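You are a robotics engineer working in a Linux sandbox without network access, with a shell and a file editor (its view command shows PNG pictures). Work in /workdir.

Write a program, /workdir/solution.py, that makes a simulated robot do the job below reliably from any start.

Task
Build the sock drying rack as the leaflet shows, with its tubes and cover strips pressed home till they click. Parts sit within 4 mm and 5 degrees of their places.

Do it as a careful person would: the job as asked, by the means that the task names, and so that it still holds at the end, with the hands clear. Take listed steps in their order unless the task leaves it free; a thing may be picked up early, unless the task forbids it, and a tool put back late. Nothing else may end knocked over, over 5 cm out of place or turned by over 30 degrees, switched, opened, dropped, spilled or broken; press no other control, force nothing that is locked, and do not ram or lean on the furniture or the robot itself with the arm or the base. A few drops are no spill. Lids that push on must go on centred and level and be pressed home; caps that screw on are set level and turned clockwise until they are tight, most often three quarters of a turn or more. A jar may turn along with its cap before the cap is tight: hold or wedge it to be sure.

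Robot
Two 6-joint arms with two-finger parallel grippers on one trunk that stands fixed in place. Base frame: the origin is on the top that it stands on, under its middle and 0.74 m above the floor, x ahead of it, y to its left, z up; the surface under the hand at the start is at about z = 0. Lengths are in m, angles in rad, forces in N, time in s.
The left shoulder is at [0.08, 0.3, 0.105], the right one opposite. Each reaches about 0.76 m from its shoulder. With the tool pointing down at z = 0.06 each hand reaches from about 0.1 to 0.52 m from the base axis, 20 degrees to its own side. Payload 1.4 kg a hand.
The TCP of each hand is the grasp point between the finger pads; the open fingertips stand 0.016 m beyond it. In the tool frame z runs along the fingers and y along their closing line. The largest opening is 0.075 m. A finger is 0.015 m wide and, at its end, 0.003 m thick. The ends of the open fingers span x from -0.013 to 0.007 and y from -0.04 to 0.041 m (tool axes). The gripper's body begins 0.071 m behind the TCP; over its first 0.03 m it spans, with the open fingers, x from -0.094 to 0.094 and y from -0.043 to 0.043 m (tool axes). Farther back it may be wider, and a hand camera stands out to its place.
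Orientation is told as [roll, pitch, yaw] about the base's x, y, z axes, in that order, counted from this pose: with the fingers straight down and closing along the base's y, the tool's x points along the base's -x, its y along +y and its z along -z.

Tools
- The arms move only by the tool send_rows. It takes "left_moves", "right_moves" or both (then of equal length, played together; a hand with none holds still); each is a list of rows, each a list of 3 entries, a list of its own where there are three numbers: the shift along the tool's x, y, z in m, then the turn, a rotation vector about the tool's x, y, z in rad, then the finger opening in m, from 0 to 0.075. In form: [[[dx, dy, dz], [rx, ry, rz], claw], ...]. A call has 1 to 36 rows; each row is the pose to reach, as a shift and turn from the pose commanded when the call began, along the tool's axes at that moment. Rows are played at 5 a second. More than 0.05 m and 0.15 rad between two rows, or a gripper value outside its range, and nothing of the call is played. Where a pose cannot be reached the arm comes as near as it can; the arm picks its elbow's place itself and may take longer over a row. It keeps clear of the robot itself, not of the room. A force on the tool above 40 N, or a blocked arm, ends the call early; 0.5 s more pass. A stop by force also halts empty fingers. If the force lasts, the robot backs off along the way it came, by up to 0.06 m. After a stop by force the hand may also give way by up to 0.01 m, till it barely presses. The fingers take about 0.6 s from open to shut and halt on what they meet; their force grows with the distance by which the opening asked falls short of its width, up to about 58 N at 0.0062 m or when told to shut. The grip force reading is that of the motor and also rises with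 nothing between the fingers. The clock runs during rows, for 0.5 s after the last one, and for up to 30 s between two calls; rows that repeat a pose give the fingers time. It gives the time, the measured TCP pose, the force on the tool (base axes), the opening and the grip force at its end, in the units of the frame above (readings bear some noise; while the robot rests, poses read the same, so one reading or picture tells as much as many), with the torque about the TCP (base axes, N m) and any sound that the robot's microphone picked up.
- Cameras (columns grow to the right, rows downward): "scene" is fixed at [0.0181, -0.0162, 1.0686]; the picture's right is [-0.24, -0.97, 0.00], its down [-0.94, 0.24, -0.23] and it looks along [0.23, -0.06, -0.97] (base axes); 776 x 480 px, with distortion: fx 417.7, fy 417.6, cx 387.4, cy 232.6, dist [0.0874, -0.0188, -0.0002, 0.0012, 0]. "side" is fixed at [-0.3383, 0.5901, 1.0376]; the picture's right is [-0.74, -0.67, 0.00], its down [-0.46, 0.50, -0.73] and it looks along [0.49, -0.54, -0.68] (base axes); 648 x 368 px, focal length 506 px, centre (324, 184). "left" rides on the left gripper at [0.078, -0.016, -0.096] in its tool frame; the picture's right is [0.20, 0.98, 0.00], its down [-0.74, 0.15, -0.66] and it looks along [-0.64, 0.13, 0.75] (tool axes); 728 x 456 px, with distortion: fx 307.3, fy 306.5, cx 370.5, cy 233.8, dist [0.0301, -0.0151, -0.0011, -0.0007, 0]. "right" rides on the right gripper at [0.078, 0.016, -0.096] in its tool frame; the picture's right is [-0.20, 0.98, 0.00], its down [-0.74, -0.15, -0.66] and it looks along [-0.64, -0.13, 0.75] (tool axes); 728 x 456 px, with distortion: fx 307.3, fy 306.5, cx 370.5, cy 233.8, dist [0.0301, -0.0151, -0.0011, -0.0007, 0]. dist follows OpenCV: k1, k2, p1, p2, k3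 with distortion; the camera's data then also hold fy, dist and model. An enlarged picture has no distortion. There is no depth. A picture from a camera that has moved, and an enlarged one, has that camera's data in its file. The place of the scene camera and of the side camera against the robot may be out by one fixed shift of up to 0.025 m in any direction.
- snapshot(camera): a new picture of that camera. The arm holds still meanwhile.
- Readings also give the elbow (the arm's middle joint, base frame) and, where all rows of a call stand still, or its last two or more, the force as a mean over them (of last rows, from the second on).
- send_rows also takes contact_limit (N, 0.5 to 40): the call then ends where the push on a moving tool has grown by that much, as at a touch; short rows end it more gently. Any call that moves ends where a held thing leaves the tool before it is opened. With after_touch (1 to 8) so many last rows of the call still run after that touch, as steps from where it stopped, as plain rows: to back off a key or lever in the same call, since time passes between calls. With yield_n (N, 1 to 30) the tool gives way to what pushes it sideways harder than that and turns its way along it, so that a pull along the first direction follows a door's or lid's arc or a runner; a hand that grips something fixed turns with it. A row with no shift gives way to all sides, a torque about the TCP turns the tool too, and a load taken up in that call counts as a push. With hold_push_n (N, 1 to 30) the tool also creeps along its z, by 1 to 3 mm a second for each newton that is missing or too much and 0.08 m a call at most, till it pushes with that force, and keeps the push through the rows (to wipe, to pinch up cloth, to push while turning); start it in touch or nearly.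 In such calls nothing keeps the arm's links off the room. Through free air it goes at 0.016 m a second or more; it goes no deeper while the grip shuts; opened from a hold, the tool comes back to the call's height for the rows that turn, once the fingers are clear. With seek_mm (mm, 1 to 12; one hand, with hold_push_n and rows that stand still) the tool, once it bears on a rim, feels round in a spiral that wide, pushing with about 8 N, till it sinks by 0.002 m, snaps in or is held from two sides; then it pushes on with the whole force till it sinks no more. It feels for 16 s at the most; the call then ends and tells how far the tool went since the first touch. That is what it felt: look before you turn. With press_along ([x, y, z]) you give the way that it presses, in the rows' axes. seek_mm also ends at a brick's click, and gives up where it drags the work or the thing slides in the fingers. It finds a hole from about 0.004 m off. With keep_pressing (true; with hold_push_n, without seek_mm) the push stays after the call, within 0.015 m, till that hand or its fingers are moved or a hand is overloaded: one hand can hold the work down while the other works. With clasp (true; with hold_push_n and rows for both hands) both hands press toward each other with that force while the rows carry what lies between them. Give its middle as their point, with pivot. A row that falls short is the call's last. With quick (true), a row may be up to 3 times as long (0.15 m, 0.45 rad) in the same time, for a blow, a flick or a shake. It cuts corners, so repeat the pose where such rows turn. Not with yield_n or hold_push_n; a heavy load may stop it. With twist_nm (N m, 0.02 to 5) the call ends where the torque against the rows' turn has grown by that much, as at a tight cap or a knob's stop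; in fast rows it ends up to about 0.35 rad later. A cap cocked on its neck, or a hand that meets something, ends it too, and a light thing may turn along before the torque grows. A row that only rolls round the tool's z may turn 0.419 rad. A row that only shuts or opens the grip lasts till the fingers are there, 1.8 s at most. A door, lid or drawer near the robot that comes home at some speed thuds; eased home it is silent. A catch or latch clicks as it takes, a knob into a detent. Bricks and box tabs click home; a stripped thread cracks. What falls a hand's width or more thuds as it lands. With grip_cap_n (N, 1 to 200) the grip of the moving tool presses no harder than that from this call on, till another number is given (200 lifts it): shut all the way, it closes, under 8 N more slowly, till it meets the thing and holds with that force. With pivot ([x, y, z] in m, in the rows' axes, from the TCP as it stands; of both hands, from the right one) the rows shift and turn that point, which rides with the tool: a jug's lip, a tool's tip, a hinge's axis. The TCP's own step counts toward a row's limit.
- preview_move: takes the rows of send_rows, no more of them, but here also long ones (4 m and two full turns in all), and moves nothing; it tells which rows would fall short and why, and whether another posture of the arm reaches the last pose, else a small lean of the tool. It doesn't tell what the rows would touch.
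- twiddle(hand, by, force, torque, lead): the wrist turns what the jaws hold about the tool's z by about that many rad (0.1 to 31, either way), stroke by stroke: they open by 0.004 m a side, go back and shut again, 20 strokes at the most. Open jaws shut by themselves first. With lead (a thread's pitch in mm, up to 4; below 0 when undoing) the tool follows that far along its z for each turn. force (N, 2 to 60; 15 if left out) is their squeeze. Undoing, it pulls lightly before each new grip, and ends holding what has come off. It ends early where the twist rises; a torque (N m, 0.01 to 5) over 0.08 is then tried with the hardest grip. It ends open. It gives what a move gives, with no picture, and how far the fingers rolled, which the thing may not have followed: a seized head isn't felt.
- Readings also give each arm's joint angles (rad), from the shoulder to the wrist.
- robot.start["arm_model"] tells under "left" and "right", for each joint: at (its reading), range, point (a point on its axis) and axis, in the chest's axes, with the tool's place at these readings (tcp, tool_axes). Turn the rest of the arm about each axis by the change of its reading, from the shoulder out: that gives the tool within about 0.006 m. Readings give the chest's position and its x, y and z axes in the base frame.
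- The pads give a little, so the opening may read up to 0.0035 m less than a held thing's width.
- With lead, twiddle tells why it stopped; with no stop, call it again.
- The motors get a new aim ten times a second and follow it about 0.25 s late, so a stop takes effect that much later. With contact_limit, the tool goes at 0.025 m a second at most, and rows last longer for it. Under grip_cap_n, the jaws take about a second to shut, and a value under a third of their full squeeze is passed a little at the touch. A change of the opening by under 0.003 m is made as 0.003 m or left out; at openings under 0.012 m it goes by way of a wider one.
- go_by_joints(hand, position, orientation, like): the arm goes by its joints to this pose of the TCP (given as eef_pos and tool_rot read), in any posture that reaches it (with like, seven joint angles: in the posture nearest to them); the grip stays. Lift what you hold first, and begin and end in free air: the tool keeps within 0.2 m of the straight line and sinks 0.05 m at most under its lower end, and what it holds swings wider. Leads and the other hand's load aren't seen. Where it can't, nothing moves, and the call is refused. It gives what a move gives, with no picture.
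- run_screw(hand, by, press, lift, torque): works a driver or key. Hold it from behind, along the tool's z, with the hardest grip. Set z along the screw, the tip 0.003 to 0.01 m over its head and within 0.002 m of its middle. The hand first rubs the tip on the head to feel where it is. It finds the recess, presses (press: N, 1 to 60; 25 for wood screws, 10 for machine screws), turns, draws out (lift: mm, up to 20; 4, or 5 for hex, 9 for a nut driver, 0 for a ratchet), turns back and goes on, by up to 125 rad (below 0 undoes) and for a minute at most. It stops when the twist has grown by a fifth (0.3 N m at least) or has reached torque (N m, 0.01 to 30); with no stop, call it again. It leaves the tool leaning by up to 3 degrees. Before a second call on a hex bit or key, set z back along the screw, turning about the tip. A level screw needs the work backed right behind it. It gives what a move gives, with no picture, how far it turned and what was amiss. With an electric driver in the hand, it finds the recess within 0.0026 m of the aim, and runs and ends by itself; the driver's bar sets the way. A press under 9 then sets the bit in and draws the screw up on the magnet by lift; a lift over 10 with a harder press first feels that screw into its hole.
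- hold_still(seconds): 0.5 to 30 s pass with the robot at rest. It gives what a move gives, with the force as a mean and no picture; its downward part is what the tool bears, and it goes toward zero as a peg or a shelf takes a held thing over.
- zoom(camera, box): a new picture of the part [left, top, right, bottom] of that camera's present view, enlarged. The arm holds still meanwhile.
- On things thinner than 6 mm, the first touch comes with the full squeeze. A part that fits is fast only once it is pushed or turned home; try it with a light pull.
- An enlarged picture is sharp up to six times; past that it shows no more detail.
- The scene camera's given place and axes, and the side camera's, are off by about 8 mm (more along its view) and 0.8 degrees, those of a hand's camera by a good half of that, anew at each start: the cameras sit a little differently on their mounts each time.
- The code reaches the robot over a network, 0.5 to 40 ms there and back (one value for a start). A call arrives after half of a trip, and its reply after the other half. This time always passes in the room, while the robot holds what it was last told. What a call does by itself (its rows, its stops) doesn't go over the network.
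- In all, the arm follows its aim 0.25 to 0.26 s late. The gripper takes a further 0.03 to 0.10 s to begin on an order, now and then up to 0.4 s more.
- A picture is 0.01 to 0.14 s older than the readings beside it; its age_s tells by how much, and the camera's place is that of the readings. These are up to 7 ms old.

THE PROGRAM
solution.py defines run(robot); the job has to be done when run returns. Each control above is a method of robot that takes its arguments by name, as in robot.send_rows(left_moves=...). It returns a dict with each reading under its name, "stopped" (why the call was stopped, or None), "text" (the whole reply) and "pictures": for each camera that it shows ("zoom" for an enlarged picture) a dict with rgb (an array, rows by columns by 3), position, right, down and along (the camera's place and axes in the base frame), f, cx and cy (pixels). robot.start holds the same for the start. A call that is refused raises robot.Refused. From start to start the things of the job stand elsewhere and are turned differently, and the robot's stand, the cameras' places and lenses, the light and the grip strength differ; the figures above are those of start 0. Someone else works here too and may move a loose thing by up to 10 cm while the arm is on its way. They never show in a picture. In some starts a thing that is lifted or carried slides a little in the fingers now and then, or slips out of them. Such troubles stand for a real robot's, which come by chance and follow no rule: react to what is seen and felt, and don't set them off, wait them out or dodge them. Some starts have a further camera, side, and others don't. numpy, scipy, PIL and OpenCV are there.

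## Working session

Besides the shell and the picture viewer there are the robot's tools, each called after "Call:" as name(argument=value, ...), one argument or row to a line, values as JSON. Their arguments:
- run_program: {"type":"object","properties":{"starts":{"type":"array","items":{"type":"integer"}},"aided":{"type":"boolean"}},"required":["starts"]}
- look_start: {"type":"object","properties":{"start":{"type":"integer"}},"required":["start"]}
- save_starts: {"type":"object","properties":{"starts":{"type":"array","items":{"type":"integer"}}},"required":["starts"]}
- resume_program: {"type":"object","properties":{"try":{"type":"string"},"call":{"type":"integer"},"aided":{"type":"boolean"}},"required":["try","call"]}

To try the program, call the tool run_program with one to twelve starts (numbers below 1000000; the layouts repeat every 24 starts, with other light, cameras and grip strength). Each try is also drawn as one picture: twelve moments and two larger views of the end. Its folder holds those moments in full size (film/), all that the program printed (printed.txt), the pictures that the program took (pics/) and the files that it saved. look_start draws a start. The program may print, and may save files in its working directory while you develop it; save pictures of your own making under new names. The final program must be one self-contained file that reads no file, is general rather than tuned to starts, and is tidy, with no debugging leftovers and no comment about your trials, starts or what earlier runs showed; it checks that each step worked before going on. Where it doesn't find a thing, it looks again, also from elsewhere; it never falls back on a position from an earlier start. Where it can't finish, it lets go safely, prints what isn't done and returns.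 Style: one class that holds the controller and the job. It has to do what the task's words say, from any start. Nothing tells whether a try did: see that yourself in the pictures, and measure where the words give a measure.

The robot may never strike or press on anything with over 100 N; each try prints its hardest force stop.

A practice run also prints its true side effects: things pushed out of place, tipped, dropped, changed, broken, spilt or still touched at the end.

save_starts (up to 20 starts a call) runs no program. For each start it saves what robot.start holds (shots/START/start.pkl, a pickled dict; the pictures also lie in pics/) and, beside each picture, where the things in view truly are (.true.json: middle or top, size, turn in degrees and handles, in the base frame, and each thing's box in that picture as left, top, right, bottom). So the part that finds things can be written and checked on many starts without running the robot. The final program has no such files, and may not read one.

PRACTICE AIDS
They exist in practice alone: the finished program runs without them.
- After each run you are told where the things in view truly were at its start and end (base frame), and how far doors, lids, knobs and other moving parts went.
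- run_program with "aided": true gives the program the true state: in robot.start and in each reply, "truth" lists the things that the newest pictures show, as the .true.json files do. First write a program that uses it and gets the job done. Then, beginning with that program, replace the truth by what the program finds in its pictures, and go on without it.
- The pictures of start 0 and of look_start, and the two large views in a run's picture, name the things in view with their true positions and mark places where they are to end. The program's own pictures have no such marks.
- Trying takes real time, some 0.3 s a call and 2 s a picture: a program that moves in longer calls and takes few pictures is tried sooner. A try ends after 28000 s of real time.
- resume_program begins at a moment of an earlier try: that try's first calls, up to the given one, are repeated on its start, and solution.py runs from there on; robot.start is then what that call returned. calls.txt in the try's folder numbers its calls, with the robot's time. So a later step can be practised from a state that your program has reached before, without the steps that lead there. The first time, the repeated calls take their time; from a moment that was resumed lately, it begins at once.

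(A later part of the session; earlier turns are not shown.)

```bash
cd /workdir && cat src/plan.py
```

```text
# ---------------------------------------------------------------- planning

def chain(*beads):
    """Spheres (x, y, z, radius); between two given ones comes the count of steps from one to the next."""
    steps = [np.linspace(a, b, count + 1)[1:] for a, count, b in zip(beads[::2], beads[1::2], beads[2::2])]
    return np.vstack([beads[0], *steps])


def bar_grasps(height, offsets):
    """Tool poses across a lying bar, and how awkward each is."""
    offset, tilt = (grid.ravel() for grid in np.meshgrid(offsets, np.radians(np.arange(-30, 46, 7.5))))
    poses = shifted(np.outer(offset, EX) + height * UP) @ turned(1, -tilt) @ TOOL_DOWN
    return poses, ((offset - 0.01) / 0.06) ** 2 + (tilt / 0.7) ** 2


def tube_grasps():
    height, tilt = (grid.ravel() for grid in np.meshgrid((0.085, 0.1, 0.12, 0.14), np.radians(np.arange(15, 70, 9))))
    poses = shifted(np.outer(height, UP)) @ turned(1, -tilt) @ TOOL_DOWN
    return poses, ((height - 0.085) / 0.06) ** 2 + ((tilt - 0.6) / 0.5) ** 2


def fingertip_poses():
    """Tool poses that put the lowest corner of the shut fingertips on a spot."""
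    tilt, roll = (np.radians(grid.ravel()) for grid in np.meshgrid(np.arange(5, 56, 5), np.arange(-135, 181, 45)))
    corners = np.outer(0.0015 + 0.004 * np.cos(roll), EX) + 0.0145 * UP
    return turned(1, -tilt) @ TOOL_DOWN @ turned(2, roll) @ shifted(-corners), (tilt / 0.6) ** 2 + (roll / 3) ** 2


def either_way(axis, turns):
    """The given turns of a part, each also with its ends swapped about that axis."""
    return np.concatenate([turns, turned(axis, np.pi) @ turns])


def handling(width, opening, depth, grasps, alike, beads, ends, leeway=(0,)):
    """How a kind of part is handled: `depth` is how far it goes into its seat, `alike` are the turns
    that leave it looking the same, and `leeway` the steps by which the hand may be askew where reach is short."""
    return SimpleNamespace(width=width, opening=opening, depth=depth, grasps=grasps[0], awkward=grasps[1],
                           alike=alike, beads=np.vstack(beads), ends=np.array(ends, float), leeway=np.array(leeway))


SPINS = np.radians(np.arange(0, 360, 12))
LEEWAY = range(-4, 5)
HANDLING = {
    "tube": handling(0.016, 0.046, 0.028, tube_grasps(), either_way(0, turned(2, SPINS)),
                     [chain((0, 0, 0.008, TUBE_R), 9, (0, 0, 0.152, TUBE_R))], [(0, 0, 0), (0, 0, 0.06)]),
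    "rail": handling(0.02, 0.042, 0.017, bar_grasps(0.033, np.linspace(-0.08, 0.08, 9)), either_way(2, [np.eye(4)]),
                     [chain((-0.1, 0, 0.029, 0.012), 12, (0.1, 0, 0.029, 0.012)),
                      chain((-SOCKET_Y, 0, 0.012, 0.014), 1, (SOCKET_Y, 0, 0.012, 0.014))],
                     [(-SOCKET_Y, 0, 0), (SOCKET_Y, 0, 0)], LEEWAY),
    "rod": handling(0.01, 0.028, 0.012, bar_grasps(0.006, (-0.085, -0.06, -0.03, 0, 0.03, 0.06, 0.085)), either_way(2, turned(0, SPINS)),
                    [chain((-0.126, 0, 0, 0.006), 18, (0.126, 0, 0, 0.006))], [(-SOCKET_X, 0, 0), (SOCKET_X, 0, 0)]),
    "strip": handling(0.02, 0.042, 0.008, bar_grasps(0.0175, np.linspace(-0.08, 0.08, 9)), either_way(2, [np.eye(4)]),
                      [chain((-0.103, y, 0.005, 0.005), 12, (0.103, y, 0.005, 0.005)) for y in (-0.005, 0.005)],
                      [(-PEG_X, 0, 0), (PEG_X, 0, 0)], LEEWAY)}
HANDLING["tube"].alike[len(SPINS):, 2, 3] = TUBE_LENGTH
HANDLING["spot"] = handling(0, 0, 0.006, fingertip_poses(), turned(2, SPINS), [(0, 0, 0.005, 0)], [(0, 0, 0)])
HOVER = 0.008  # gap under a part while it is lined up with its seat
LEAST_OUTREACH = 0.045
SLANTS = (0, 0.07, 0.14, 0.21, 0.28)
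PRESSES = (14, 22, 28, 34)  # N, tried in turn till a part clicks

LINK_BEADS = {1: chain((0, 0, 0.17, 0.04), 2, (0, 0, 0.27, 0.045)),
              2: chain((-0.03, 0, 0.02, 0.07), 1, (-0.06, 0, 0.1, 0.04), 3, (-0.06, 0, 0.245, 0.045)),
              3: chain((-0.02, 0, 0.07, 0.06))}
PALM_BEADS = np.vstack([chain((-0.05, 0, -0.18, 0.045), 2, (-0.05, 0, -0.11, 0.042))]
                       + [chain((-0.084, y, -0.076, 0.016), 3, (-0.004, y, -0.076, 0.016)) for y in (-0.032, 0, 0.032)])
FINGER_BEADS = chain((-0.002, 0, -0.05, 0.0105), 4, (0.004, 0, -0.014, 0.0035), 4, (0.005, 0, 0.013, 0.002), 1,
                     (-0.003, 0, 0.013, 0.002), 4, (-0.025, 0, -0.016, 0.003), 3, (-0.045, 0, -0.043, 0.008), 3,
                     (-0.088, 0, -0.059, 0.009))


def arm_beads(arm, q, gap, load=None):
    """Centres and radii of spheres that fill an arm in the postures q; `load` holds more, in the tool's frame."""
    fingers = [FINGER_BEADS + np.outer(gap / 2 + FINGER_BEADS[:, 3], (0, side, 0, 0)) for side in (-1, 1)]
    eye = arm.camera.local[:3, 3]
    camera = chain((0, eye[1], -0.116, 0.013), 2, (0.05, eye[1], -0.116, 0.013), 1, (*(eye + (0.009, 0, -0.011)), 0.03))
    sets = [*LINK_BEADS.items(), (6, np.vstack([PALM_BEADS, camera, *fingers]))] + ([] if load is None else [(6, load)])
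    frames = true_frames(arm.hand, arm.errors, q)
    centres = [beads[..., :3] @ frames[:, link, :3, :3].transpose(0, 2, 1) + frames[:, link, None, :3, 3]
               for link, beads in sets]
    radii = [beads.reshape(-1, *beads.shape[-2:])[0, :, 3] for _, beads in sets]
    return np.float32(np.concatenate(centres, 1)), np.float32(np.concatenate(radii))


def load_beads(kind, grasps):
    """The spheres of a held part in the tool's frame."""
    beads = HANDLING[kind].beads
    placed = np.c_[beads[:, :3], np.ones(len(beads))] @ np.swapaxes(inv(grasps), -1, -2)
    placed[..., 3] = beads[:, 3]
    return placed


def obstacles_of(things, other_arm=None):
    """The rounded boxes that an arm has to keep clear of."""
    boxes = [(where(thing) @ shifted(row[:3]), row[3:]) for thing in things for row in thing.shape.bulk]
    if other_arm:
        centres, radii = arm_beads(other_arm, other_arm.q[None], 0)
        boxes += [(shifted(centre), (0, 0, 0, r + 0.02)) for centre, r in zip(centres[0], radii) if r > 0.02]
        boxes += [(where(other_arm.tool) @ shifted((-0.04, 0, -0.04)), (0.05, 0.05, 0.05, 0.02))]
    frames, sizes = np.float32(inv([T for T, _ in boxes])), np.float32([size for _, size in boxes])
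    return SimpleNamespace(turns=frames[:, :3, :3].transpose(1, 2, 0).copy(), shifts=frames[:, :3, 3].T,
                           halves=sizes[:, :3].T, radii=sizes[:, 3])


def distance_to(obstacles, centres, radii):
    """The least distance from each row of spheres to the obstacles."""
    nearest = []
    for points in np.array_split(centres.reshape(-1, 3), 1 + centres.size // 6000):
        squares = sum(np.maximum(np.abs(points @ turn + shift) - half, 0) ** 2
                      for turn, shift, half in zip(obstacles.turns, obstacles.shifts, obstacles.halves))
        nearest.append((np.sqrt(squares) - obstacles.radii).min(1))
    return (np.concatenate(nearest).reshape(centres.shape[:2]) - radii).min(1)


def clearance(arm, q, gap, load, obstacles):
    """The least distance, in each posture, to the obstacles and from the hand to the upper arm."""
    centres, radii = arm_beads(arm, q, gap, load)
    upper, hand = slice(len(LINK_BEADS[1])), slice(sum(map(len, LINK_BEADS.values())), None)
    own = np.linalg.norm(centres[:, hand, None] - centres[:, None, upper], axis=3) - radii[hand, None] - radii[upper]
    return np.minimum(distance_to(obstacles, centres, radii), own.min((1, 2)))


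GUARDED = obstacles_of([make_thing("guard", np.eye(4))])


def guard_clearance(arm, q):
    """How far postures are from those that the robot refuses as too near to its own body."""
    beads = np.array([(-0.037, 0, -0.075, 0.08), (0.085, arm.camera.local[1, 3], -0.111, 0.03),
                      (-0.002, -0.039, -0.008, 0.032), (-0.002, 0.039, -0.008, 0.032)])
    frames = shifted(ARM_FOOT[arm.hand]) @ link_frames(q)
    centres = beads[:, :3] @ frames[:, 6, :3, :3].transpose(0, 2, 1) + frames[:, 6, None, :3, 3]
    upper_arm = np.linspace(frames[:, 1, :3, 3], frames[:, 2, :3, 3], 9, axis=1)
    own = np.linalg.norm(centres[:, None] - upper_arm[:, :, None], axis=3) - beads[:, 3] - 0.03
    return np.minimum(distance_to(GUARDED, centres, beads[:, 3]), own.min((1, 2)))


def outreach(q):
    """How far the wrist stands out from the arm's upright axis; near it, the arm's yaw is ill defined."""
    wrist = link_frames(q)[..., 4, :, 3]
    return wrist[..., 0] * np.cos(q[..., 0]) + wrist[..., 1] * np.sin(q[..., 0])


def posture(arm, T):
    return motor_angles(arm.hand, arm.errors, T @ inv(arm.bias))


def easy_posture(arm, T):
    """Postures that bring the TCP to T, with the fingers swung outward as far as the wrist's limit demands."""
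    T = T.copy()
    out = T[..., :3, 3] - T[..., :3, :3] @ TCP_OFFSET - ARM_FOOT[arm.hand]
    yaw = np.arctan2(out[..., 1], out[..., 0])
    for _ in range(9):
        q = posture(arm, T)
        excess = np.nan_to_num(np.maximum(q[..., 3] - Q_HIGH[3], (Q_LOW[2] - q[..., 2]) / 3) + 0.04, nan=0.15)
        if np.all(excess < 0.002):
            break
        swing = turned(2, yaw) @ turned(1, -0.8 * np.clip(excess, 0, 0.25)) @ turned(2, -yaw)
        T[..., :3, :3] = (swing @ T)[..., :3, :3]
    return q


def stations(kind, T):
    """Where the tool passes when it takes or sets down a part at T: empty, there, hovering, and clear above."""
    depth = HANDLING[kind].depth
    between_fingers = unit(UP - T[..., :3, 1] * T[..., 2:3, 1])
    away = T @ shifted((0, 0, -0.055)) if kind == "tube" else shifted(0.045 * between_fingers) @ T
    return away, T, shifted((depth + HOVER) * UP) @ T, shifted((depth + 0.035) * UP) @ T


def press_offset(arm, q, point, force, slant=0.0):
    """By how much the motors' aim has to lead the posture q for the tool to press down at a point.
    With a slant, that share of the force goes outward, away from the arm's foot."""
    outward = turned(2, q[..., 0])[..., :3, 0]
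    push = force * (slant * outward - UP)[..., None, :]
    return joint_torques(true_frames(arm.hand, arm.errors, q), point, push) * (1 / STIFFNESS + ERROR_MEAN[6:12])


def press_costs(arm, q):
    """For each slant: how hard it is to press from the postures q; inf where the robot would not take such an aim."""
    tips, costs = true_frames(arm.hand, arm.errors, q)[:, 6, :3, 3], []
    for slant in SLANTS:
        aim = q + press_offset(arm, q, tips, PRESSES[-2], slant)
        taken = (headroom(aim) > 0) & (outreach(aim) > 0.7 * LEAST_OUTREACH) & (guard_clearance(arm, aim) > 0.008)
        costs.append(np.where(taken, (np.abs(aim - q)[:, 3:].max(1) / 0.35) ** 2 + 15 * slant, np.inf))
    return np.array(costs)


def visit_costs(arm, kind, poses, grasps, obstacles, seating):
    """How hard it is to take or seat a part at poses, given in rows with one for each grasp; inf if impossible."""
    T = (poses @ grasps).reshape(-1, 4, 4)
    costs = np.full(len(T), np.inf)
    able = np.flatnonzero(headroom(joint_angles(inv(shifted(ARM_FOOT[arm.hand])) @ T)) > -0.1)
    away, at, hover, above = stations(kind, T[able])
    q = np.array([easy_posture(arm, away), posture(arm, at), posture(arm, hover), easy_posture(arm, above)])
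    room = headroom(q[1:3]).min(0)
    good = (room > 0.04) & (headroom(q).min(0) > 0.01) & (outreach(q).min(0) > LEAST_OUTREACH)
    able, q, room = able[good], q[:, good], room[good]
    if len(able):
        how, load = HANDLING[kind], load_beads(kind, grasps[able % len(grasps)])
        space = np.min([clearance(arm, q[0], how.opening, None, obstacles) - 0.006,
                        clearance(arm, q[1], how.opening, None, obstacles),
                        clearance(arm, q[3], how.width, load, obstacles) - 0.006], 0)
        stretch = 2 * ramp(q[2, :, 2], 1.0, 0.4) + ramp(np.abs(q[1, :, 4]), 0.7, 1.3) + ramp(outreach(q[1]), 0.13, 0.04)
        guard = np.min([guard_clearance(arm, postures) for postures in q], 0)
        effort = (3 * ramp(space, 0.012, 0) ** 3 + 2 * ramp(room, 0.2, 0.04) ** 2 + 2 * stretch ** 2
                  + 16 * ramp(guard, 0.035, -0.005) ** 2)
        costs[able] = np.where((space > 0.0005) & (guard > -0.005), effort, np.inf)
        if seating and kind in ("tube", "spot"):
            costs[able] += np.minimum(press_costs(arm, q[1]).min(0), np.inf if kind == "spot" else 8)
    return costs.reshape(len(poses), -1)


def best_visits(arm, kind, pose, grasps, obstacles, seating=False):
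    """For each grasp: the least cost of a visit to a part at that pose, and the turn of the part that gives it.
    Where reach is short, a bar is seated leaning over, or taken askew so that the fingers swing it round."""
    how = HANDLING[kind]
    if seating:
        askew = turned(0, np.outer(0.07 * how.leeway, np.ones(len(grasps))))
    else:
        askew = shifted(grasps[:, :3, 3]) @ turned(2, 0.17 * how.leeway)[:, None] @ shifted(-grasps[:, :3, 3])
    turns = (how.alike[:, None, None] @ askew).reshape(-1, *grasps.shape)
    steps = np.tile(np.abs(how.leeway), len(how.alike))[:, None]
    costs = visit_costs(arm, kind, pose @ turns, grasps, obstacles, seating) + 2 * (steps > 0) + 0.6 * steps ** 2
    return costs.min(0), turns[costs.argmin(0), np.arange(len(grasps))]


LEVERS = np.array([0.4, 0.4, 0.35, 0.25, 0.2, 0.12])  # m that the hand moves per rad of each joint


def span(a, b):
    return np.linalg.norm((b - a) * LEVERS, axis=-1)


def find_route(start, goal, space_at, rng):
    """Postures from start to goal with free straight moves between them (two random trees), or None."""
    ends = np.array([start, goal])
    least = space_at(ends)
    least = np.minimum(0.7 * least, least - 0.002)

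    def free(a, b):
        q = np.linspace(a, b, 2 + int(span(a, b) / 0.012))
        return np.all(space_at(q) >= np.minimum((least + 0.12 * span(ends, q[:, None])).min(1), 0.035))

    trees = [[[start]], [[goal]]]
    route = [start, goal] if free(start, goal) else None
    for attempt in range(1500):
        if route:
            return shorten(route, free, rng)
        side = attempt % 2
        aim = start + rng.uniform() * (goal - start) + rng.normal((0, -0.25, -0.25, 0, 0, 0), 0.25 + attempt / 1500)
        branch = min(trees[side], key=lambda path: span(path[-1], aim))
        step = (aim - branch[-1]) * min(1, rng.uniform(0.03, 0.25) / span(branch[-1], aim))
        node = np.clip(branch[-1] + step, Q_LOW + 0.05, Q_HIGH - 0.05)
        if free(branch[-1], node):
            trees[side].append(branch + [node])
            other = min(trees[1 - side], key=lambda path: span(path[-1], node))
            if free(node, other[-1]):
                route = (branch + [node] + other[::-1])[::-1 if side else 1]
    return None


def shorten(route, free, rng):
    for _ in range(12):
        i, j = np.sort(rng.integers(len(route), size=2))
        if j > i + 1 and free(route[i], route[j]):
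            route = route[:i + 1] + route[j:]
    return route


def paced(a, b, step=0.04):
    """Postures for the rows from a to b, easing in and out, with the tool moving by at most `step` a row."""
    if headroom(b) < -0.2:
        raise RuntimeError("a pose is out of reach")
    for count in range(1, 400):
        share = (1 - np.cos(np.linspace(0, np.pi, count + 1))) / 4 + np.linspace(0, 0.5, count + 1)
        q = a + share[:, None] * (b - a)
        tool = link_frames(q)[:, 6]
        moves = np.linalg.norm(twist(inv(tool[:-1]) @ tool[1:]).reshape(-1, 2, 3), axis=2)
        if np.all(moves < (step, 3.1 * step)) and np.abs(np.diff(q, axis=0)).max() < 4 * step:
            break
    return list(q[1:])
```

```bash
cd /workdir && cat src/vision.py
```

```text
# ---------------------------------------------------------------- seeing

def ramp(x, low, high):
    return np.clip((x - low) / (high - low), 0, 1)


def table_colour(picture):
    """The colour that the wooden top has in this camera."""
    pixels = picture["rgb"][::4, ::4].reshape(-1, 3) + 1.0
    red, warm = np.log(pixels[:, 0] / pixels[:, 1]), np.log(pixels[:, 1] / pixels[:, 2])
    wooden = (red > 0.12) & (red < 0.48) & (warm > 0.2) & (warm < 0.65)
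    pixels = pixels[wooden] if wooden.sum() > 50 else pixels
    return np.median(pixels[pixels[:, 1] >= np.percentile(pixels[:, 1], 40)], 0)


def likeness(rgb, colour):
    """How much pixels, given relative to the table's colour, look like a material (0 to 1)."""
    log = np.log(np.maximum(rgb, 1e-3))
    green, warm, light = log[..., 1] - log[..., 0], log[..., 1] - log[..., 2], log[..., 1]
    if colour == TEAL:
        return ramp(green + 0.5 * warm, 0.16, 0.34) * ramp(green, 0.15, 0.25)
    if colour == YELLOW:
        return ramp(warm + 0.4 * light, 0.18, 0.36) * ramp(warm, 0.05, 0.15) * ramp(green, -0.4, -0.3)
    if colour == WHITE:
        lit = ramp(light - 1.5 * warm, 0.25, 0.55) * ramp(warm, 0.02, -0.08)
        return np.maximum(lit, 0.5 * ramp(green - warm, 0.2, 0.35) * ramp(light, -0.6, -0.3)) * ramp(green, 0.45, 0.35)
    if colour == WOOD:
        return ramp(light + 3 * green, -0.4, -0.7) * ramp(green, 0.05, -0.03) * ramp(green, -0.55, -0.4)
    if colour == DARK:
        return ramp(light, -0.3, -0.55) * ramp(green, 0.5, 0.35)
    if colour == GREY:
        return ramp(green - warm, 0.22, 0.4) * ramp(light, 0.35, 0.15)
    return np.ones_like(light)


def make_view(picture, camera):
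    """A picture, prepared for fitting, with the camera (a thing) that took it."""
    rgb = cv2.GaussianBlur(picture["rgb"].astype(np.float32), (0, 0), 0.8)
    return SimpleNamespace(camera=camera, rgb=(rgb + 8) / (np.float32(camera.table) + 8),
                           size=np.array(rgb.shape[1::-1]), centre=np.array([picture["cx"], picture["cy"]]),
                           focal=np.array([picture["f"], picture.get("fy", picture["f"])]),
                           lens=np.asarray(picture.get("dist", np.zeros(5)), float))


def project(view, points):
    """Pixels and depths of world points."""
    local = apply(inv(where(view.camera)), points)
    depth = local[..., 2]
    x, y = np.moveaxis(local[..., :2], -1, 0) / np.maximum(depth, 1e-3)
    k1, k2, p1, p2, k3 = view.lens
    r2 = np.minimum(x * x + y * y, 2.5)
    gain = 1 + r2 * (k1 + r2 * (k2 + r2 * k3)) + 2 * np.clip(p1 * y + p2 * x, -0.01, 0.01)
    return np.stack([x * gain + p2 * r2, y * gain + p1 * r2], -1) * view.focal + view.centre, depth


def in_picture(view, pixels, depth):
    return (depth > 0.02) & np.all((pixels > 3) & (pixels < view.size - 4), axis=-1)


def colours_at(view, pixels):
    return cv2.remap(view.rgb, pixels.astype(np.float32), None, cv2.INTER_LINEAR, borderMode=cv2.BORDER_REPLICATE)


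def cast(things, eye, targets):
    """Distance to, and colour of, what the rays from the eye through the targets meet first."""
    rays = unit(targets - eye)
    reach, colour = np.full(len(rays), np.inf), np.full(len(rays), UNSEEN)
    for thing in things:
        T = where(thing)
        local_eye, local_rays = apply(inv(T), eye), rays @ T[:3, :3]
        for solid in thing.shape.solids:
            way = solid.centre - local_eye
            outside = way @ way - solid.radius ** 2
            near = np.flatnonzero(local_rays @ way > (np.sqrt(outside) if outside > 0 else -np.inf))
            if len(near):
                slope = local_rays[near] @ solid.planes[:, :3].T
                slope[np.abs(slope) < 1e-9] = 1e-9
                cut = -(solid.planes @ np.r_[local_eye, 1]) / slope
                entry, leave = np.where(slope < 0, cut, -np.inf).max(1), np.where(slope > 0, cut, np.inf).min(1)
                first = (entry > 0) & (entry < leave) & (entry < reach[near])
                reach[near[first]], colour[near[first]] = entry[first], solid.colour
    return reach, colour


def keep_samples(group, which):
    for name in ("points", "tangents", "across", "colours", "outline"):
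        setattr(group, name, getattr(group, name)[which])
    return group


def edges_in_picture(view, thing):
    """The group of a thing's edge samples that fall into a view, in the thing's frame."""
    rows = thing.shape.edges
    points, tangents, radii = rows[:, :3], rows[:, 3:6], rows[:, 6:7]
    eye = apply(inv(where(thing)), where(view.camera)[:3, 3])
    across = unit(np.cross(tangents, points - eye))
    toward = np.cross(tangents, across)
    lean = np.clip(np.abs(radii) / np.maximum(np.sum((eye - points) * toward, 1, keepdims=True), 1e-6), 0, 1)
    points = points + radii * np.sqrt(1 - lean ** 2) * across + np.abs(radii) * lean * toward
    group = SimpleNamespace(view=view, thing=thing, points=points, tangents=tangents, across=across,
                            colours=rows[:, 7].astype(int), outline=np.zeros(len(rows), bool))
    return keep_samples(group, in_picture(view, *project(view, apply(where(thing), points))))


def visible_edges(view, things, occluders):
    """Groups of edge samples that nothing hides; `outline` marks those that border another colour."""
    eye = where(view.camera)[:3, 3]
    groups = [g for g in (edges_in_picture(view, thing) for thing in things) if len(g.points)]
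    if not groups:
        return []
    targets = []
    for g in groups:
        T = where(g.thing)
        gap = np.maximum(0.0008, 1.5 * np.linalg.norm(apply(T, g.points) - eye, axis=1) / view.focal[0])[:, None]
        targets.append(np.stack([apply(T, g.points + k * gap * g.across) for k in (0, -1, 1)], 1))
    cuts = np.cumsum([len(t) for t in targets])[:-1]
    hits = [np.split(column.reshape(-1, 3), cuts) for column in cast(occluders, eye, np.vstack(targets).reshape(-1, 3))]
    for g, target, reach, colour in zip(groups, targets, *hits):
        ahead = np.linalg.norm(target[:, :1] - eye, axis=2) - reach
        own = colour[:, 1:] == g.colours[:, None]
        hidden = (ahead[:, 0] > 0.0015) | np.any(~own & (ahead[:, 1:] > 0.004), axis=1)
        g.outline = own[:, 0] != own[:, 1]
        g.across = np.where(own[:, :1], g.across, -g.across)
        keep_samples(g, ~hidden & own.any(1))
    return [g for g in groups if len(g.points)]


def locate_samples(g):
    """Projects a group's samples; their normals point out of the thing."""
    g.world = apply(where(g.thing), g.points)
    steps = apply(where(g.thing), g.points + 1e-4 * np.array([g.tangents, g.across]))
    g.pixels, depth = project(g.view, g.world)
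    g.depth = np.maximum(depth, 0.01)
    tangent, outward = project(g.view, steps)[0] - g.pixels
    normals = unit(tangent)[:, ::-1] * [1, -1]
    g.normals = normals * np.where(np.sum(normals * outward, 1) < 0, -1, 1)[:, None]
    g.noise = np.hypot(0.4, 0.00015 * g.view.focal[0] / g.depth)


def sample_slopes(g, free):
    """Pixels by which each sample moves along its normal per small motion of each free thing."""
    camera = where(g.view.camera)
    local = apply(inv(camera), g.world)
    slope = np.c_[g.normals, -np.sum(g.normals * local[:, :2], 1) / g.depth]
    slope = slope * (g.view.focal[0] / g.depth)[:, None] @ camera[:3, :3].T
    J = np.zeros((len(local), 6 * len(free)))
    seen, seeing = lineage(g.thing), lineage(g.view.camera)
    for i, thing in enumerate(free):
        sign = (thing in seen) - (thing in seeing)
        if sign:
            T = where(thing)
            J[:, 6 * i:6 * i + 6] = sign * np.c_[slope @ T[:3, :3], np.cross(g.world - T[:3, 3], slope) @ T[:3, :3]]
    return J


def match_samples(g, reach):
    """Finds each sample's edge in the picture, within `reach` pixels along its normal."""
    step = np.maximum(reach / 11, 0.7)[:, None]
    offsets = np.arange(-14, 15) * step
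    rgb = colours_at(g.view, g.pixels[:, None] + offsets[..., None] * g.normals[:, None])
    change = np.linalg.norm(rgb[:, 2:] - rgb[:, :-2], axis=2)
    before, peak, after = change[:, 1:-3], change[:, 2:-2], change[:, 3:-1]
    contrast = peak / (0.3 + rgb[:, 3:-3].mean(2))
    like = np.ones(offsets.shape)
    for colour in np.unique(g.colours):
        like[g.colours == colour] = likeness(rgb[g.colours == colour], colour)
    inner, outer = like[:, :-6], like[:, 6:]
    plain = (~g.outline | (g.colours == STEEL))[:, None]
    fitting = np.where(plain, np.maximum(inner, outer), inner * (1 - 0.9 * outer))
    offsets = offsets[:, 3:-3]
    score = fitting * contrast / (contrast + 0.08) * (contrast > 0.035) * (peak >= before) * (peak > after)
    score *= np.exp(-0.7 * (offsets / reach[:, None]) ** 2) * (np.abs(offsets) <= reach[:, None])
    best = np.arange(len(score)), score.argmax(1)
    bend = np.minimum(before[best] - 2 * peak[best] + after[best], -1e-6)
    g.miss = offsets[best] + np.clip(0.5 * (before[best] - after[best]) / bend, -0.5, 0.5) * step[:, 0]
    g.found = score[best] > 0.12


def fit_edges(views, things, free, occluders, rounds=9):
    """Moves the free things, within their play, till the edges of `things` match the views."""
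    priors = np.array([thing.local for thing in free])
    play = np.concatenate([thing.play for thing in free])
    for k, share in enumerate(np.r_[np.geomspace(2.5, 0.1, rounds - 2), 0, 0]):
        if k % 3 == 0 or k == rounds - 2:
            groups = [g for view in views for g in visible_edges(view, things, occluders)]
        rows = [np.zeros((0, len(play) + 1))]
        for g in groups:
            locate_samples(g)
            J = sample_slopes(g, free)
            doubt = np.minimum(share * np.linalg.norm(J * play, axis=1), 90)
            match_samples(g, np.maximum(doubt, 6 * g.noise))
            close = doubt * g.depth / g.view.focal[0] < 0.002
            noise = np.hypot(g.noise, doubt / 6) * np.where(g.outline, 1, 1.5)
            rows.append((np.c_[J, g.miss] / noise[:, None])[g.found & (g.outline | close)])
        rows = np.vstack(rows)
        J, miss = rows[:, :-1], rows[:, -1]
        drift = twist(inv(priors) @ np.array([thing.local for thing in free])).ravel()
        step = np.zeros(len(play))
        for _ in range(5):
            weight = 0.2 / (1 + ((miss - J @ step) / 2.5) ** 2) ** 2
            information = (J.T * weight) @ J + np.diag(play ** -2.0)
            step = np.linalg.solve(information, J.T @ (weight * miss) - drift / play ** 2)
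        for thing, motion in zip(free, step.reshape(-1, 6)):
            thing.local = thing.local @ untwist(motion)
    return SimpleNamespace(views=views, groups=groups, free=free, covariance=inv(information))


def support(fit, things=None, camera=None):
    """The share of the outline samples that lie on an edge of the picture, and their count."""
    hits = [g.found[g.outline] for g in fit.groups
            if (things is None or g.thing in things) and (camera is None or camera is g.view.camera)]
    hits = np.concatenate(hits + [np.zeros(0, bool)])
    return hits.sum() / max(len(hits), 1), len(hits)


def covariance_of(fit, thing):
    i = 6 * fit.free.index(thing)
    return fit.covariance[i:i + 6, i:i + 6]


def motions(x=0, y=0, z=0, pitch=0, yaw=0):
    """A grid of small motions, out to so many millimetres and degrees."""
    limits, steps = spread((x, y, z), (0, pitch, yaw)), spread(2.5, 1.5)
    ranges = [np.arange(-count, count + 1) * step for count, step in zip(np.round(limits / steps), steps)]
    return untwist(np.stack(np.meshgrid(*ranges), -1).reshape(-1, 6))


def align(views, things, mover, candidates, occluders):
    """Gives `mover` that motion which lays the most of the things' outline on borders of their colour."""
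    moves = np.float32(where(mover) @ candidates @ inv(where(mover)))
    score = -2 * np.linalg.norm(twist(candidates) / spread(30, 15), axis=1)
    for g in (g for view in views for g in visible_edges(view, things, occluders) if g.outline.any()):
        keep_samples(g, g.outline)
        sides = apply(where(g.thing), g.points + np.multiply.outer((-0.002, 0.002), g.across)).reshape(-1, 3)
        pixels, depth = project(g.view, np.float32(sides) @ moves[:, :3, :3].transpose(0, 2, 1) + moves[:, None, :3, 3])
        inner, outer = np.split(colours_at(g.view, pixels), 2, axis=1)
        contrast = np.linalg.norm(inner - outer, axis=2) ** 2 * in_picture(g.view, pixels, depth)[:, :len(g.points)]
        score += np.sum(likeness(inner, g.colours[0]) * contrast / (contrast + 0.04), axis=1)
    mover.local = mover.local @ candidates[score.argmax()]


MAP_STEP = 0.0025
MAP_X, MAP_Y = np.arange(-0.12, 0.8, MAP_STEP), np.arange(-1.05, 1.05, MAP_STEP)


def top_map(view, height):
    """The picture as seen from straight above on a level plane, and which cells it covers."""
    x, y = np.meshgrid(MAP_X, MAP_Y, indexing="ij")
    pixels, depth = project(view, np.stack([x, y, np.full_like(x, height)], -1))
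    return colours_at(view, pixels), in_picture(view, pixels, depth)


def is_bare(view, points):
    """Whether the table shows, with nothing on it, around each of the points."""
    rgb, covered = top_map(view, 0)
    hue = np.abs(np.diff(np.log(rgb), axis=2)).max(2)
    bare = cv2.erode(np.uint8(covered & (hue < 0.14) & (rgb[..., 1] > 0.4)), np.ones((13, 13), np.uint8))
    return bare[np.searchsorted(MAP_X, points[..., 0]), np.searchsorted(MAP_Y, points[..., 1])] > 0


def match_bars(view, colour, height, length, width, rows=(0,), count=6):
    """The likeliest places (score, x, y, heading) for parallel bars of one colour lying level."""
    rgb, covered = top_map(view, height)
    like = np.float32(likeness(rgb, colour) * covered)
    half = int(np.hypot(length / 2, width / 2 + max(rows)) / MAP_STEP) + 6
    dx, dy = np.mgrid[-half:half + 1, -half:half + 1] * MAP_STEP
    best, headings = np.full(like.shape, -1, np.float32), np.zeros(like.shape)
    for heading in np.radians(np.arange(0, 180, 3.0)):
        u, v = dx * np.cos(heading) + dy * np.sin(heading), dy * np.cos(heading) - dx * np.sin(heading)
        beside = np.min([np.abs(v - row) for row in rows], 0) - width / 2
        beyond = np.abs(u) - length / 2
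        out = np.maximum(beside, beyond)
        inside = ramp(out, 0.001, -0.001)
        border = ramp(out, 0.001, 0.004) * (out < 0.012) * np.where(beside < 0, 4, 1)
        score = cv2.filter2D(like, -1, np.float32(inside / inside.sum() - border / border.sum()),
                             borderType=cv2.BORDER_CONSTANT)
        headings[score > best] = heading
        best = np.maximum(best, score)
    places = []
    for _ in range(count):
        i, j = np.unravel_index(best.argmax(), best.shape)
        places.append((best[i, j], MAP_X[i], MAP_Y[j], headings[i, j]))
        dx, dy, heading = MAP_X[:, None] - MAP_X[i], MAP_Y - MAP_Y[j], headings[i, j]
        best[(np.abs(dx * np.cos(heading) + dy * np.sin(heading)) < 0.7 * length)
             & (np.abs(dy * np.cos(heading) - dx * np.sin(heading)) < 0.8 * width + 0.006)] = -1
    return places


def leaflet_pose(view, base_centre):
    """Where the leaflet stands behind the base: a wide pale patch with bare wood in front of it and beside it."""
    rgb, covered = top_map(view, 0.01)
    pale = np.float32(np.where(covered, np.maximum(likeness(rgb, GREY), likeness(rgb, WHITE)), 0.5))
    behind, beside = np.mgrid[-24:25, -100:101] * MAP_STEP
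    inside = (behind >= 0) & (np.abs(beside) < 0.215)
    around = (behind > -0.025) & ~inside
    score = cv2.filter2D(pale, -1, np.float32(inside / inside.sum() - around / around.sum()))
    score[(MAP_X[:, None] < base_centre[0] + 0.1) | (np.abs(MAP_Y - base_centre[1]) > 0.3)] = -1
    i, j = np.unravel_index(score.argmax(), score.shape)
    return shifted((MAP_X[i] - 0.015, MAP_Y[j], 0)) @ turned(2, -np.pi / 2)
```

```bash
cd /workdir && cat src/shapes.py; cat lib.py; cat brief.sh seg.sh
```

```text
# ---------------------------------------------------------------- shapes of the parts

SOCKET_X, SOCKET_Y, SOCKET_TOP, TRAY_FLOOR = 0.112, 0.076, 0.0333, 0.006
TUBE_R, TUBE_LENGTH = 0.008, 0.16
HALF_BAR, HALF_WIDTH, PEG_X, STRIP_TOP = 0.1075, 0.010, 0.0991, 0.0098
RAIL_UNDER, RAIL_NOTCH, RAIL_TOP, PEG_TOP = 0.0168, 0.0278, 0.039, 0.046
ROD_R, HALF_ROD = 0.005, 0.1312
NOTCHES = (np.arange(6) - 2.5) * 0.034
HOLDER_SLOTS = (np.arange(4) - 1.5) * 0.06
SOCKETS = list(itertools.product((-SOCKET_X, SOCKET_X), (-SOCKET_Y, SOCKET_Y)))
TEAL, YELLOW, WHITE, WOOD, DARK, GREY, STEEL, UNSEEN = range(8)


def ring(centre, axis, radius, count):
    """Points of a circle and its tangents there."""
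    axis = unit(axis)
    u = unit(np.cross(axis, np.eye(3)[np.argmin(np.abs(axis))]))
    angle = np.arange(count)[:, None] * 2 * np.pi / count
    spokes = np.cos(angle) * u + np.sin(angle) * np.cross(axis, u)
    return np.asarray(centre) + radius * spokes, np.cross(axis, spokes)


def along(a, b, spacing):
    """Evenly spread points between two ends."""
    a, b = np.asarray(a, float), np.asarray(b, float)
    count = max(1, round(np.linalg.norm(b - a) / spacing))
    return a + (np.arange(count)[:, None] + 0.5) / count * (b - a)


def edge(points, tangents, colour, radius=0.0):
    """Edge samples; with a radius they lie on the outline of a cylinder round these points."""
    rows = np.c_[points, np.broadcast_to(tangents, points.shape), np.tile([radius, colour], (len(points), 1))]
    return [("edges", rows)]


def line(a, b, colour, spacing=0.004, radius=0.0):
    return edge(along(a, b, spacing), unit(np.subtract(b, a)), colour, radius)


def circle(centre, axis, radius, colour, count=16):
    return edge(*ring(centre, axis, radius, count), colour)


def hull(corners, colour=UNSEEN):
    """A convex solid, which hides what is behind it."""
    corners = np.asarray(corners, float)
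    centre = (corners.min(0) + corners.max(0)) / 2
    return [("solids", SimpleNamespace(planes=np.unique(ConvexHull(corners).equations.round(6), axis=0),
                                       centre=centre, radius=np.linalg.norm(corners - centre, axis=1).max(),
                                       colour=colour))]


def corners_of(low, high):
    return np.array(list(itertools.product(*zip(low, high))), float)


def box(low, high, colour, spacing):
    corners = corners_of(low, high)
    return sum((line(a, b, colour, spacing) for a, b in itertools.combinations(corners, 2)
                if np.count_nonzero(a != b) == 1), hull(corners, colour))


def cylinder(a, b, radius, colour, spacing=0.004, rims=(0, 1), count=16):
    axis = np.subtract(b, a)
    pieces = hull(np.vstack([ring(end, axis, radius, 14)[0] for end in (a, b)]), colour)
    pieces += line(a, b, colour, spacing, radius) + line(a, b, colour, spacing, -radius)
    return sum((circle((a, b)[end], axis, radius, colour, count) for end in rims), pieces)


def bulk(low, high, radius=0.0):
    """A box, grown by a radius, that the arms keep clear of."""
    return [("bulk", np.r_[np.add(low, high) / 2, np.abs(np.subtract(high, low)) / 2, radius])]


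def make_shape(pieces):
    def every(name):
        return [value for key, value in pieces if key == name]
    return SimpleNamespace(edges=np.vstack(every("edges") + [np.zeros((0, 8))]), solids=every("solids"),
                           bulk=np.reshape(every("bulk"), (-1, 7)))


def base_shape():
    pieces = hull(corners_of((-0.14, -0.105, 0), (0.14, 0.105, TRAY_FLOOR)))
    pieces += bulk((-0.14, -0.105, 0), (0.14, 0.105, TRAY_FLOOR))
    for s in (-1, 1):
        for rim in (((s * 0.136, -0.1, 0), (s * 0.14, 0.1, 0.016)), ((-0.135, s * 0.101, 0), (0.135, s * 0.105, 0.016))):
            pieces += hull(corners_of(*rim)) + bulk(*rim)
    for x, y in SOCKETS:
        pieces += cylinder((x, y, TRAY_FLOOR), (x, y, SOCKET_TOP), 0.014, TEAL, 0.003, count=32)
        pieces += bulk((x - 0.01, y - 0.01, 0), (x + 0.01, y + 0.01, SOCKET_TOP - 0.004), 0.004)
    return make_shape(pieces)


def tube_shape():
    pieces = cylinder((0, 0, 0.0015), (0, 0, TUBE_LENGTH - 0.0015), TUBE_R, STEEL, 0.003, rims=())
    for z in (0, TUBE_LENGTH):
        pieces += circle((0, 0, z), UP, TUBE_R - 0.0012, STEEL)
    return make_shape(pieces + bulk((0, 0, 0.006), (0, 0, TUBE_LENGTH - 0.006), TUBE_R))


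def rail_shape():
    pieces = hull(corners_of((-HALF_BAR, -HALF_WIDTH, RAIL_UNDER), (HALF_BAR, HALF_WIDTH, RAIL_NOTCH)), TEAL)
    pieces += bulk((-HALF_BAR, -HALF_WIDTH, RAIL_UNDER), (HALF_BAR, HALF_WIDTH, RAIL_TOP))
    outline, bevel, half_notch = [], 0.0018, 0.0056
    for a, b in zip(np.r_[-HALF_BAR, NOTCHES + half_notch], np.r_[NOTCHES - half_notch, HALF_BAR]):
        tooth = [(a, RAIL_NOTCH), (a, RAIL_TOP - bevel), (a + bevel, RAIL_TOP),
                 (b - bevel, RAIL_TOP), (b, RAIL_TOP - bevel), (b, RAIL_NOTCH)]
        pieces += hull([(x, y, z) for x, z in tooth for y in (-HALF_WIDTH, HALF_WIDTH)], TEAL)
        outline += tooth
    outline[0], outline[-1] = (-HALF_BAR, RAIL_UNDER), (HALF_BAR, RAIL_UNDER)
    for (x0, z0), (x1, z1) in zip(outline, outline[1:] + outline[:1]):
        pieces += line((x0, -HALF_WIDTH, z0), (x0, HALF_WIDTH, z0), TEAL, 0.007)
        if np.hypot(x1 - x0, z1 - z0) > 2 * bevel:
            pieces += sum((line((x0, y, z0), (x1, y, z1), TEAL) for y in (-HALF_WIDTH, HALF_WIDTH)), [])
    for s in (-1, 1):
        pieces += cylinder((s * SOCKET_Y, 0, 0), (s * SOCKET_Y, 0, RAIL_UNDER), 0.0135, TEAL, count=24)
        pieces += bulk((s * SOCKET_Y - 0.012, -0.012, 0), (s * SOCKET_Y + 0.012, 0.012, RAIL_UNDER))
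        pieces += cylinder((s * PEG_X, 0, RAIL_TOP), (s * PEG_X, 0, PEG_TOP), 0.0028, TEAL, rims=(1,), count=10)
        pieces += bulk((s * PEG_X, 0, RAIL_TOP), (s * PEG_X, 0, PEG_TOP - 0.002), 0.003)
    return make_shape(pieces)


def rod_shape():
    neck = HALF_ROD - 0.0064
    pieces = cylinder((-neck, 0, 0), (neck, 0, 0), ROD_R, WHITE, 0.008, rims=())
    for s in (-1, 1):
        pieces += cylinder((s * neck, 0, 0), (s * HALF_ROD, 0, 0), 0.0072, WHITE, 0.003)
    return make_shape(pieces + bulk((-neck, 0, 0), (neck, 0, 0), ROD_R))


def strip_shape():
    ends = (-HALF_BAR, -HALF_WIDTH, 0), (HALF_BAR, HALF_WIDTH, STRIP_TOP)
    pieces = box(*ends, YELLOW, 0.003) + bulk(*ends)
    for s in (-1, 1):
        pieces += circle((s * PEG_X, 0, STRIP_TOP), UP, 0.0035, YELLOW)
    return make_shape(pieces)


def holder_shape():
    ends = (-0.115, -0.03, 0), (0.115, 0.03, 0.032)
    return make_shape(box(*ends, WOOD, 0.006) + bulk(*ends))


def rest_shape():
    pieces = bulk((-0.08, -0.1075, 0), (0.08, 0.1075, 0.008))
    return make_shape(sum((bulk((s * 0.055, -0.1075, 0), (s * 0.075, 0.1075, 0.025)) for s in (-1, 1)), pieces))


def leaflet_shape():
    """The leaflet leans back from its lower edge, which lies along x; its back is toward +y."""
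    return make_shape(sum((bulk((-0.22, 0.5 * z, 0), (0.22, 0.2, z + 0.045)) for z in np.arange(0, 0.26, 0.045)), []))


def body_shape():
    """The arms' feet and the camera's pole."""
    pieces = bulk((-0.012, 0, 0), (-0.012, 0, 1.5), 0.035) + bulk((-0.012, 0, 0), (-0.012, 0, 0.02), 0.055)
    for x, y, z in ARM_FOOT.values():
        pieces += bulk((x, y, 0), (x + 0.005, y, z), 0.05) + bulk((x - 0.038, y - 0.1, 0), (x + 0.038, y + 0.1, 0.02))
    return make_shape(pieces)


def guard_shape():
    """What the robot's own check keeps the hands away from."""
    pieces = bulk((-0.014, 0, 0), (-0.014, 0, 1.5), 0.006) + bulk((-0.033, 0, 0), (-0.033, 0, 0.032), 0.06)
    for _, y, _ in ARM_FOOT.values():
        pieces += bulk((0.036, y, 0.104), (0.036, y, 0.144), 0.044) + bulk((0.053, y, 0), (0.053, y, 0.075), 0.032)
        pieces += bulk((-0.006, y - 0.082, 0), (0.07, y + 0.082, 0.046), 0.015)
    return make_shape(pieces)


def room_shape():
    """The table and the wall behind it."""
    return make_shape(bulk((-2, -2, -1), (2, 2, -0.002)) + bulk((0.76, -2, 0), (1, 2, 2)))


def finger_shape(side):
    """A finger, in the tool's frame when the hand is shut."""
    outline = np.array([(-43.3, 0.9, -31.7), (-15.5, -0.9, -0.9), (-3.4, -0.9, 12.7), (6.5, -0.8, 13),
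                        (7.5, 1.6, 12.9), (7.7, 6.3, -14.1), (8, 20.9, -50)])
    waist = [(8, 0.3, -14), (-27.3, -0.1, -14), (-26, 5, -14), outline[5]]
    root = [(9, 3, -60), (8, 21, -60), (-66, 2.5, -57), (-66, 20, -57), outline[0], outline[6]]
    heel = [(x, y, z) for y in (4, 22) for x, z in ((-48, -36), (-96, -52), (-96, -60), (-48, -60))]
    scale = np.array([1, side, 1]) * 1e-3
    pieces = sum((hull(np.array(part) * scale, DARK) for part in ([*outline[1:5], *waist], waist + root, heel)), [])
    return make_shape(sum((line(a * scale, b * scale, DARK, 0.0025) for a, b in zip(outline, outline[1:])), pieces))


def link_shapes(eye):
    """What hides the view on each link of an arm, and on its tool with the camera at `eye`."""
    extents = {0: [((-0.04, -0.04, -0.105), (0.05, 0.04, 0.04))],
               1: [((-0.035, -0.04, 0), (0.035, 0.04, 0.3))],
               2: [((-0.095, -0.05, -0.04), (0.035, 0.05, 0.08)), ((-0.09, -0.036, 0.08), (-0.03, 0.036, 0.28))],
               3: [((-0.08, -0.036, -0.03), (0.035, 0.036, 0.11))],
               6: [((-0.096, -0.048, -0.088), (0.008, 0.048, -0.06)), ((-0.092, -0.032, -0.2), (-0.012, 0.032, -0.088)),
                   ((-0.02, eye[1] - 0.008, -0.125), (0.07, eye[1] + 0.008, -0.108)),
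                   (eye + (-0.01, -0.016, -0.03), eye + (0.028, 0.016, 0.008))]}
    return {link: make_shape(sum((hull(corners_of(*ends)) for ends in boxes), [])) for link, boxes in extents.items()}


SHAPES = {"base": base_shape(), "tube": tube_shape(), "rail": rail_shape(), "rod": rod_shape(),
          "strip": strip_shape(), "holder": holder_shape(), "rest": rest_shape(), "leaflet": leaflet_shape(),
          "body": body_shape(), "guard": guard_shape(), "room": room_shape()}
SERIALS = itertools.count()


def make_thing(kind, local, parent=None, play=None, shape=None):
    """Something rigid, placed in its parent's frame; `play` tells how far that may be wrong."""
    return SimpleNamespace(serial=next(SERIALS), kind=kind, local=local, parent=parent, play=play,
                           shape=shape or SHAPES.get(kind), seat=None, origin=None, clicks=0, failures=0)


def where(thing):
    return thing.local if thing.parent is None else where(thing.parent) @ thing.local


def put(thing, world_pose, parent, play):
    thing.local = world_pose.copy() if parent is None else inv(where(parent)) @ world_pose
    thing.parent, thing.play = parent, play


def lineage(thing):
    return [thing] + (lineage(thing.parent) if thing.parent else [])


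def bounds(thing, margin=0.0):
    rows = thing.shape.bulk
    reach = rows[:, 3:6] + rows[:, 6:] + margin
    return (rows[:, :3] - reach).min(0), (rows[:, :3] + reach).max(0)


def extent(things, margin=0.0):
    """World points that enclose the things."""
    return np.vstack([apply(where(thing), corners_of(*bounds(thing, margin))) for thing in things])


def covers(thing, point):
    """Whether a point lies within a thing's outline, seen along the thing's z."""
    return np.all(np.abs(apply(inv(where(thing)), point))[:2] < bounds(thing, 0.004)[1][:2])


def make_kit():
    """All the things of the job, not yet placed."""
    base, rest, holder = (make_thing(kind, np.eye(4)) for kind in ("base", "rest", "holder"))
    return ([base] + [make_thing(kind, np.eye(4)) for kind in ("rail", "rail", "strip", "strip")] + [rest, holder]
            + [make_thing("rod", shifted((0, y, 0.023)), rest) for y in NOTCHES]
            + [make_thing("tube", shifted((x, 0, 0.005)), holder) for x in HOLDER_SLOTS])


def make_seats(base):
    """The places of all parts on the base, in the leaflet's order."""
    rail_z = TRAY_FLOOR + TUBE_LENGTH - 0.016
    across = turned(2, np.pi / 2)
    poses = {"tube": [shifted((x, y, TRAY_FLOOR)) for x, y in SOCKETS],
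             "rail": [shifted((x, 0, rail_z)) @ across for x in (-SOCKET_X, SOCKET_X)],
             "rod": [shifted((0, y, rail_z + RAIL_NOTCH + ROD_R)) for y in NOTCHES],
             "strip": [shifted((x, 0, rail_z + RAIL_TOP)) @ across for x in (-SOCKET_X, SOCKET_X)]}
    return {kind: [make_thing("seat", pose, base) for pose in poses[kind]] for kind in poses}


def make_arm(hand, start):
    """What is known of an arm: its posture, its calibration and the things that ride on it."""
    eye = inv(read_pose(start, hand)) @ camera_pose(start["pictures"][hand])
    links = {i: make_thing("link", np.eye(4), shape=shape) for i, shape in link_shapes(eye[:3, 3]).items()}
    tool = links[6]
    arm = SimpleNamespace(hand=hand, links=links, tool=tool, camera=make_thing(hand, eye, tool, spread(3, 0.4)),
                          fingers=[make_thing("finger", np.eye(4), tool, shape=finger_shape(side)) for side in (-1, 1)],
                          grip=make_thing("grip", np.eye(4), tool), errors=ERROR_MEAN, bias=np.eye(4), sightings=[],
                          load=None, lifted=None, failures=0, opening=0.075, in_step=True, watching=False)
    read_arm(arm, start)
    arm.command = arm.q
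    return arm


def read_arm(arm, reply):
    arm.q = joint_angles(inv(shifted(ARM_FOOT[arm.hand])) @ read_pose(reply, arm.hand))
    arm.gap, arm.readings = reply[arm.hand + "_finger_gap"], list(reply[arm.hand + "_joint angles"])
    frames = true_frames(arm.hand, arm.errors, arm.q)
    for i, link in arm.links.items():
        link.local = frames[i]
    arm.tool.local = frames[6] @ arm.bias
    for side, finger in zip((-1, 1), arm.fingers):
        finger.local = shifted(side * arm.gap / 2 * EY)
import pickle,sys,time,json,os
PARTS=[f for f in ('kin','shapes','vision','plan','main') if os.path.exists(f'/workdir/src/{f}.py')]
for _f in PARTS: exec(compile(open(f'/workdir/src/{_f}.py').read(),f'/workdir/src/{_f}.py','exec'))
exec(open('/workdir/src/draw.py').read())
def load(s): return pickle.load(open(f'/workdir/shots/{s}/start.pkl','rb'))
def state(run,s,call=None):
    d=f'/workdir/runs/{run:03d}_start{s}/st';calls=sorted(int(f[:-4]) for f in os.listdir(d))
    c=max(k for k in calls if call is None or k<=call);b=RackBuilder.__new__(RackBuilder);vars(b).update(pickle.load(open(f'{d}/{c}.pkl','rb')));b.call=c;return b
SERIALS=itertools.count(5000)
def lk(run,s,call):
    d=f'/workdir/runs/{run:03d}_start{s}';b=RackBuilder.__new__(RackBuilder);vars(b).update(pickle.load(open(f'{d}/lk/{call}.pkl','rb')))
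    class R:
        n=call;Refused=KeyError;truth=[]
        def shot(r,name):
            r.n+=1;_,k,p,t=pickle.load(open(f'{d}/rp/{r.n}.pkl','rb'));r.truth=r.truth+(t or [])
            return dict(text='',pictures={name:dict(p,rgb=cv2.imread(f'{d}/pics/{r.n:03d}_{name}.png')[...,::-1])})
        def snapshot(r,camera): return r.shot(camera)
        def zoom(r,camera,box): return r.shot('zoom')
    b.robot=R();return b
def looks(run,s): return sorted(int(f[:-4]) for f in os.listdir(f'/workdir/runs/{run:03d}_start{s}/lk'))
#!/bin/bash
# brief.sh RUN : one line of events per start
python3 - $1 <<'P'
import sys,re,glob
for d in sorted(glob.glob(f'/workdir/runs/{int(sys.argv[1]):03d}_start*')):
    out=[];seen=set()
    for l in open(d+'/log.txt'):
        m=re.match(r'\[(\d+) \d+s\] +(.*)',l)
        if not m:
            if 'Error' in l and 'raise' not in l: out.append(l.strip()[:80])
            continue
        n,t=m[1],m[2];w=t.split()
        if t.startswith('==== PICK'): out.append(f'{n}:{w[2][0]}-{w[3]}')
        elif t.startswith('==== PLACED'): out[-1]+='.'
        elif t.startswith('==== LAID'): out.append('laid')
        elif t.startswith('==== PRESS'): out.append('P')
        elif t.startswith('!! MISS'): out.append('M')
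        elif t.startswith('watcher False'): out.append('nw')
        elif t.startswith('!!'): out.append(f'<{n} '+re.sub(r'TROUBLE RuntimeError: |out of reach, approached as far as the arm can: row \d+|IN \[.*','',t[3:])[:70]+'>')
        elif t.startswith('TEXT'):
            for x in eval(t[t.index('['):]):
                k=re.sub(r'[\d.]+','',x)
                if x=='heard: snap': out[-1]+='*'
                elif not re.search('reach|stopped',x) and (k not in seen or 'heard' in x): seen.add(k);out.append(f'<{n} {x[:110]}>')
    print(d.split('/')[-1],' '.join(out))
P
#!/bin/bash
# seg.sh RUN START FROM TO : compact log between two calls
python3 - "$@" <<'P'
import sys,re,numpy as np
r,s,a,b=map(int,sys.argv[1:5]);full=len(sys.argv)>5;base=np.zeros(3)
for l in open(f'/workdir/runs/{r:03d}_start{s}/log.txt'):
    m=re.match(r'\[(\d+) \d+s\] +(.*)',l)
    if not m: continue
    n,t=int(m[1]),m[2];e=re.search(r'est-true \[(.*)\]',t)
    if e and t.startswith('base'): base=np.array(e[1].split(),float);continue
    if not a<=n<=b: continue
    if e: t=t[:e.start()]+'err '+str((np.array(e[1].split(),float)-base).round(1))
    if not full:
        if t.startswith(('fit','settle','misplaced height')): continue
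        if t.startswith('link'):
            if 'grip' not in t: continue
            t=t[t.index('grip'):]
    print(n,re.sub(r' +',' ',t).replace('[ ','[').replace('misplaced ','')[:200],end='\n' if full or not t.startswith('grip') else ' | ')
P
```

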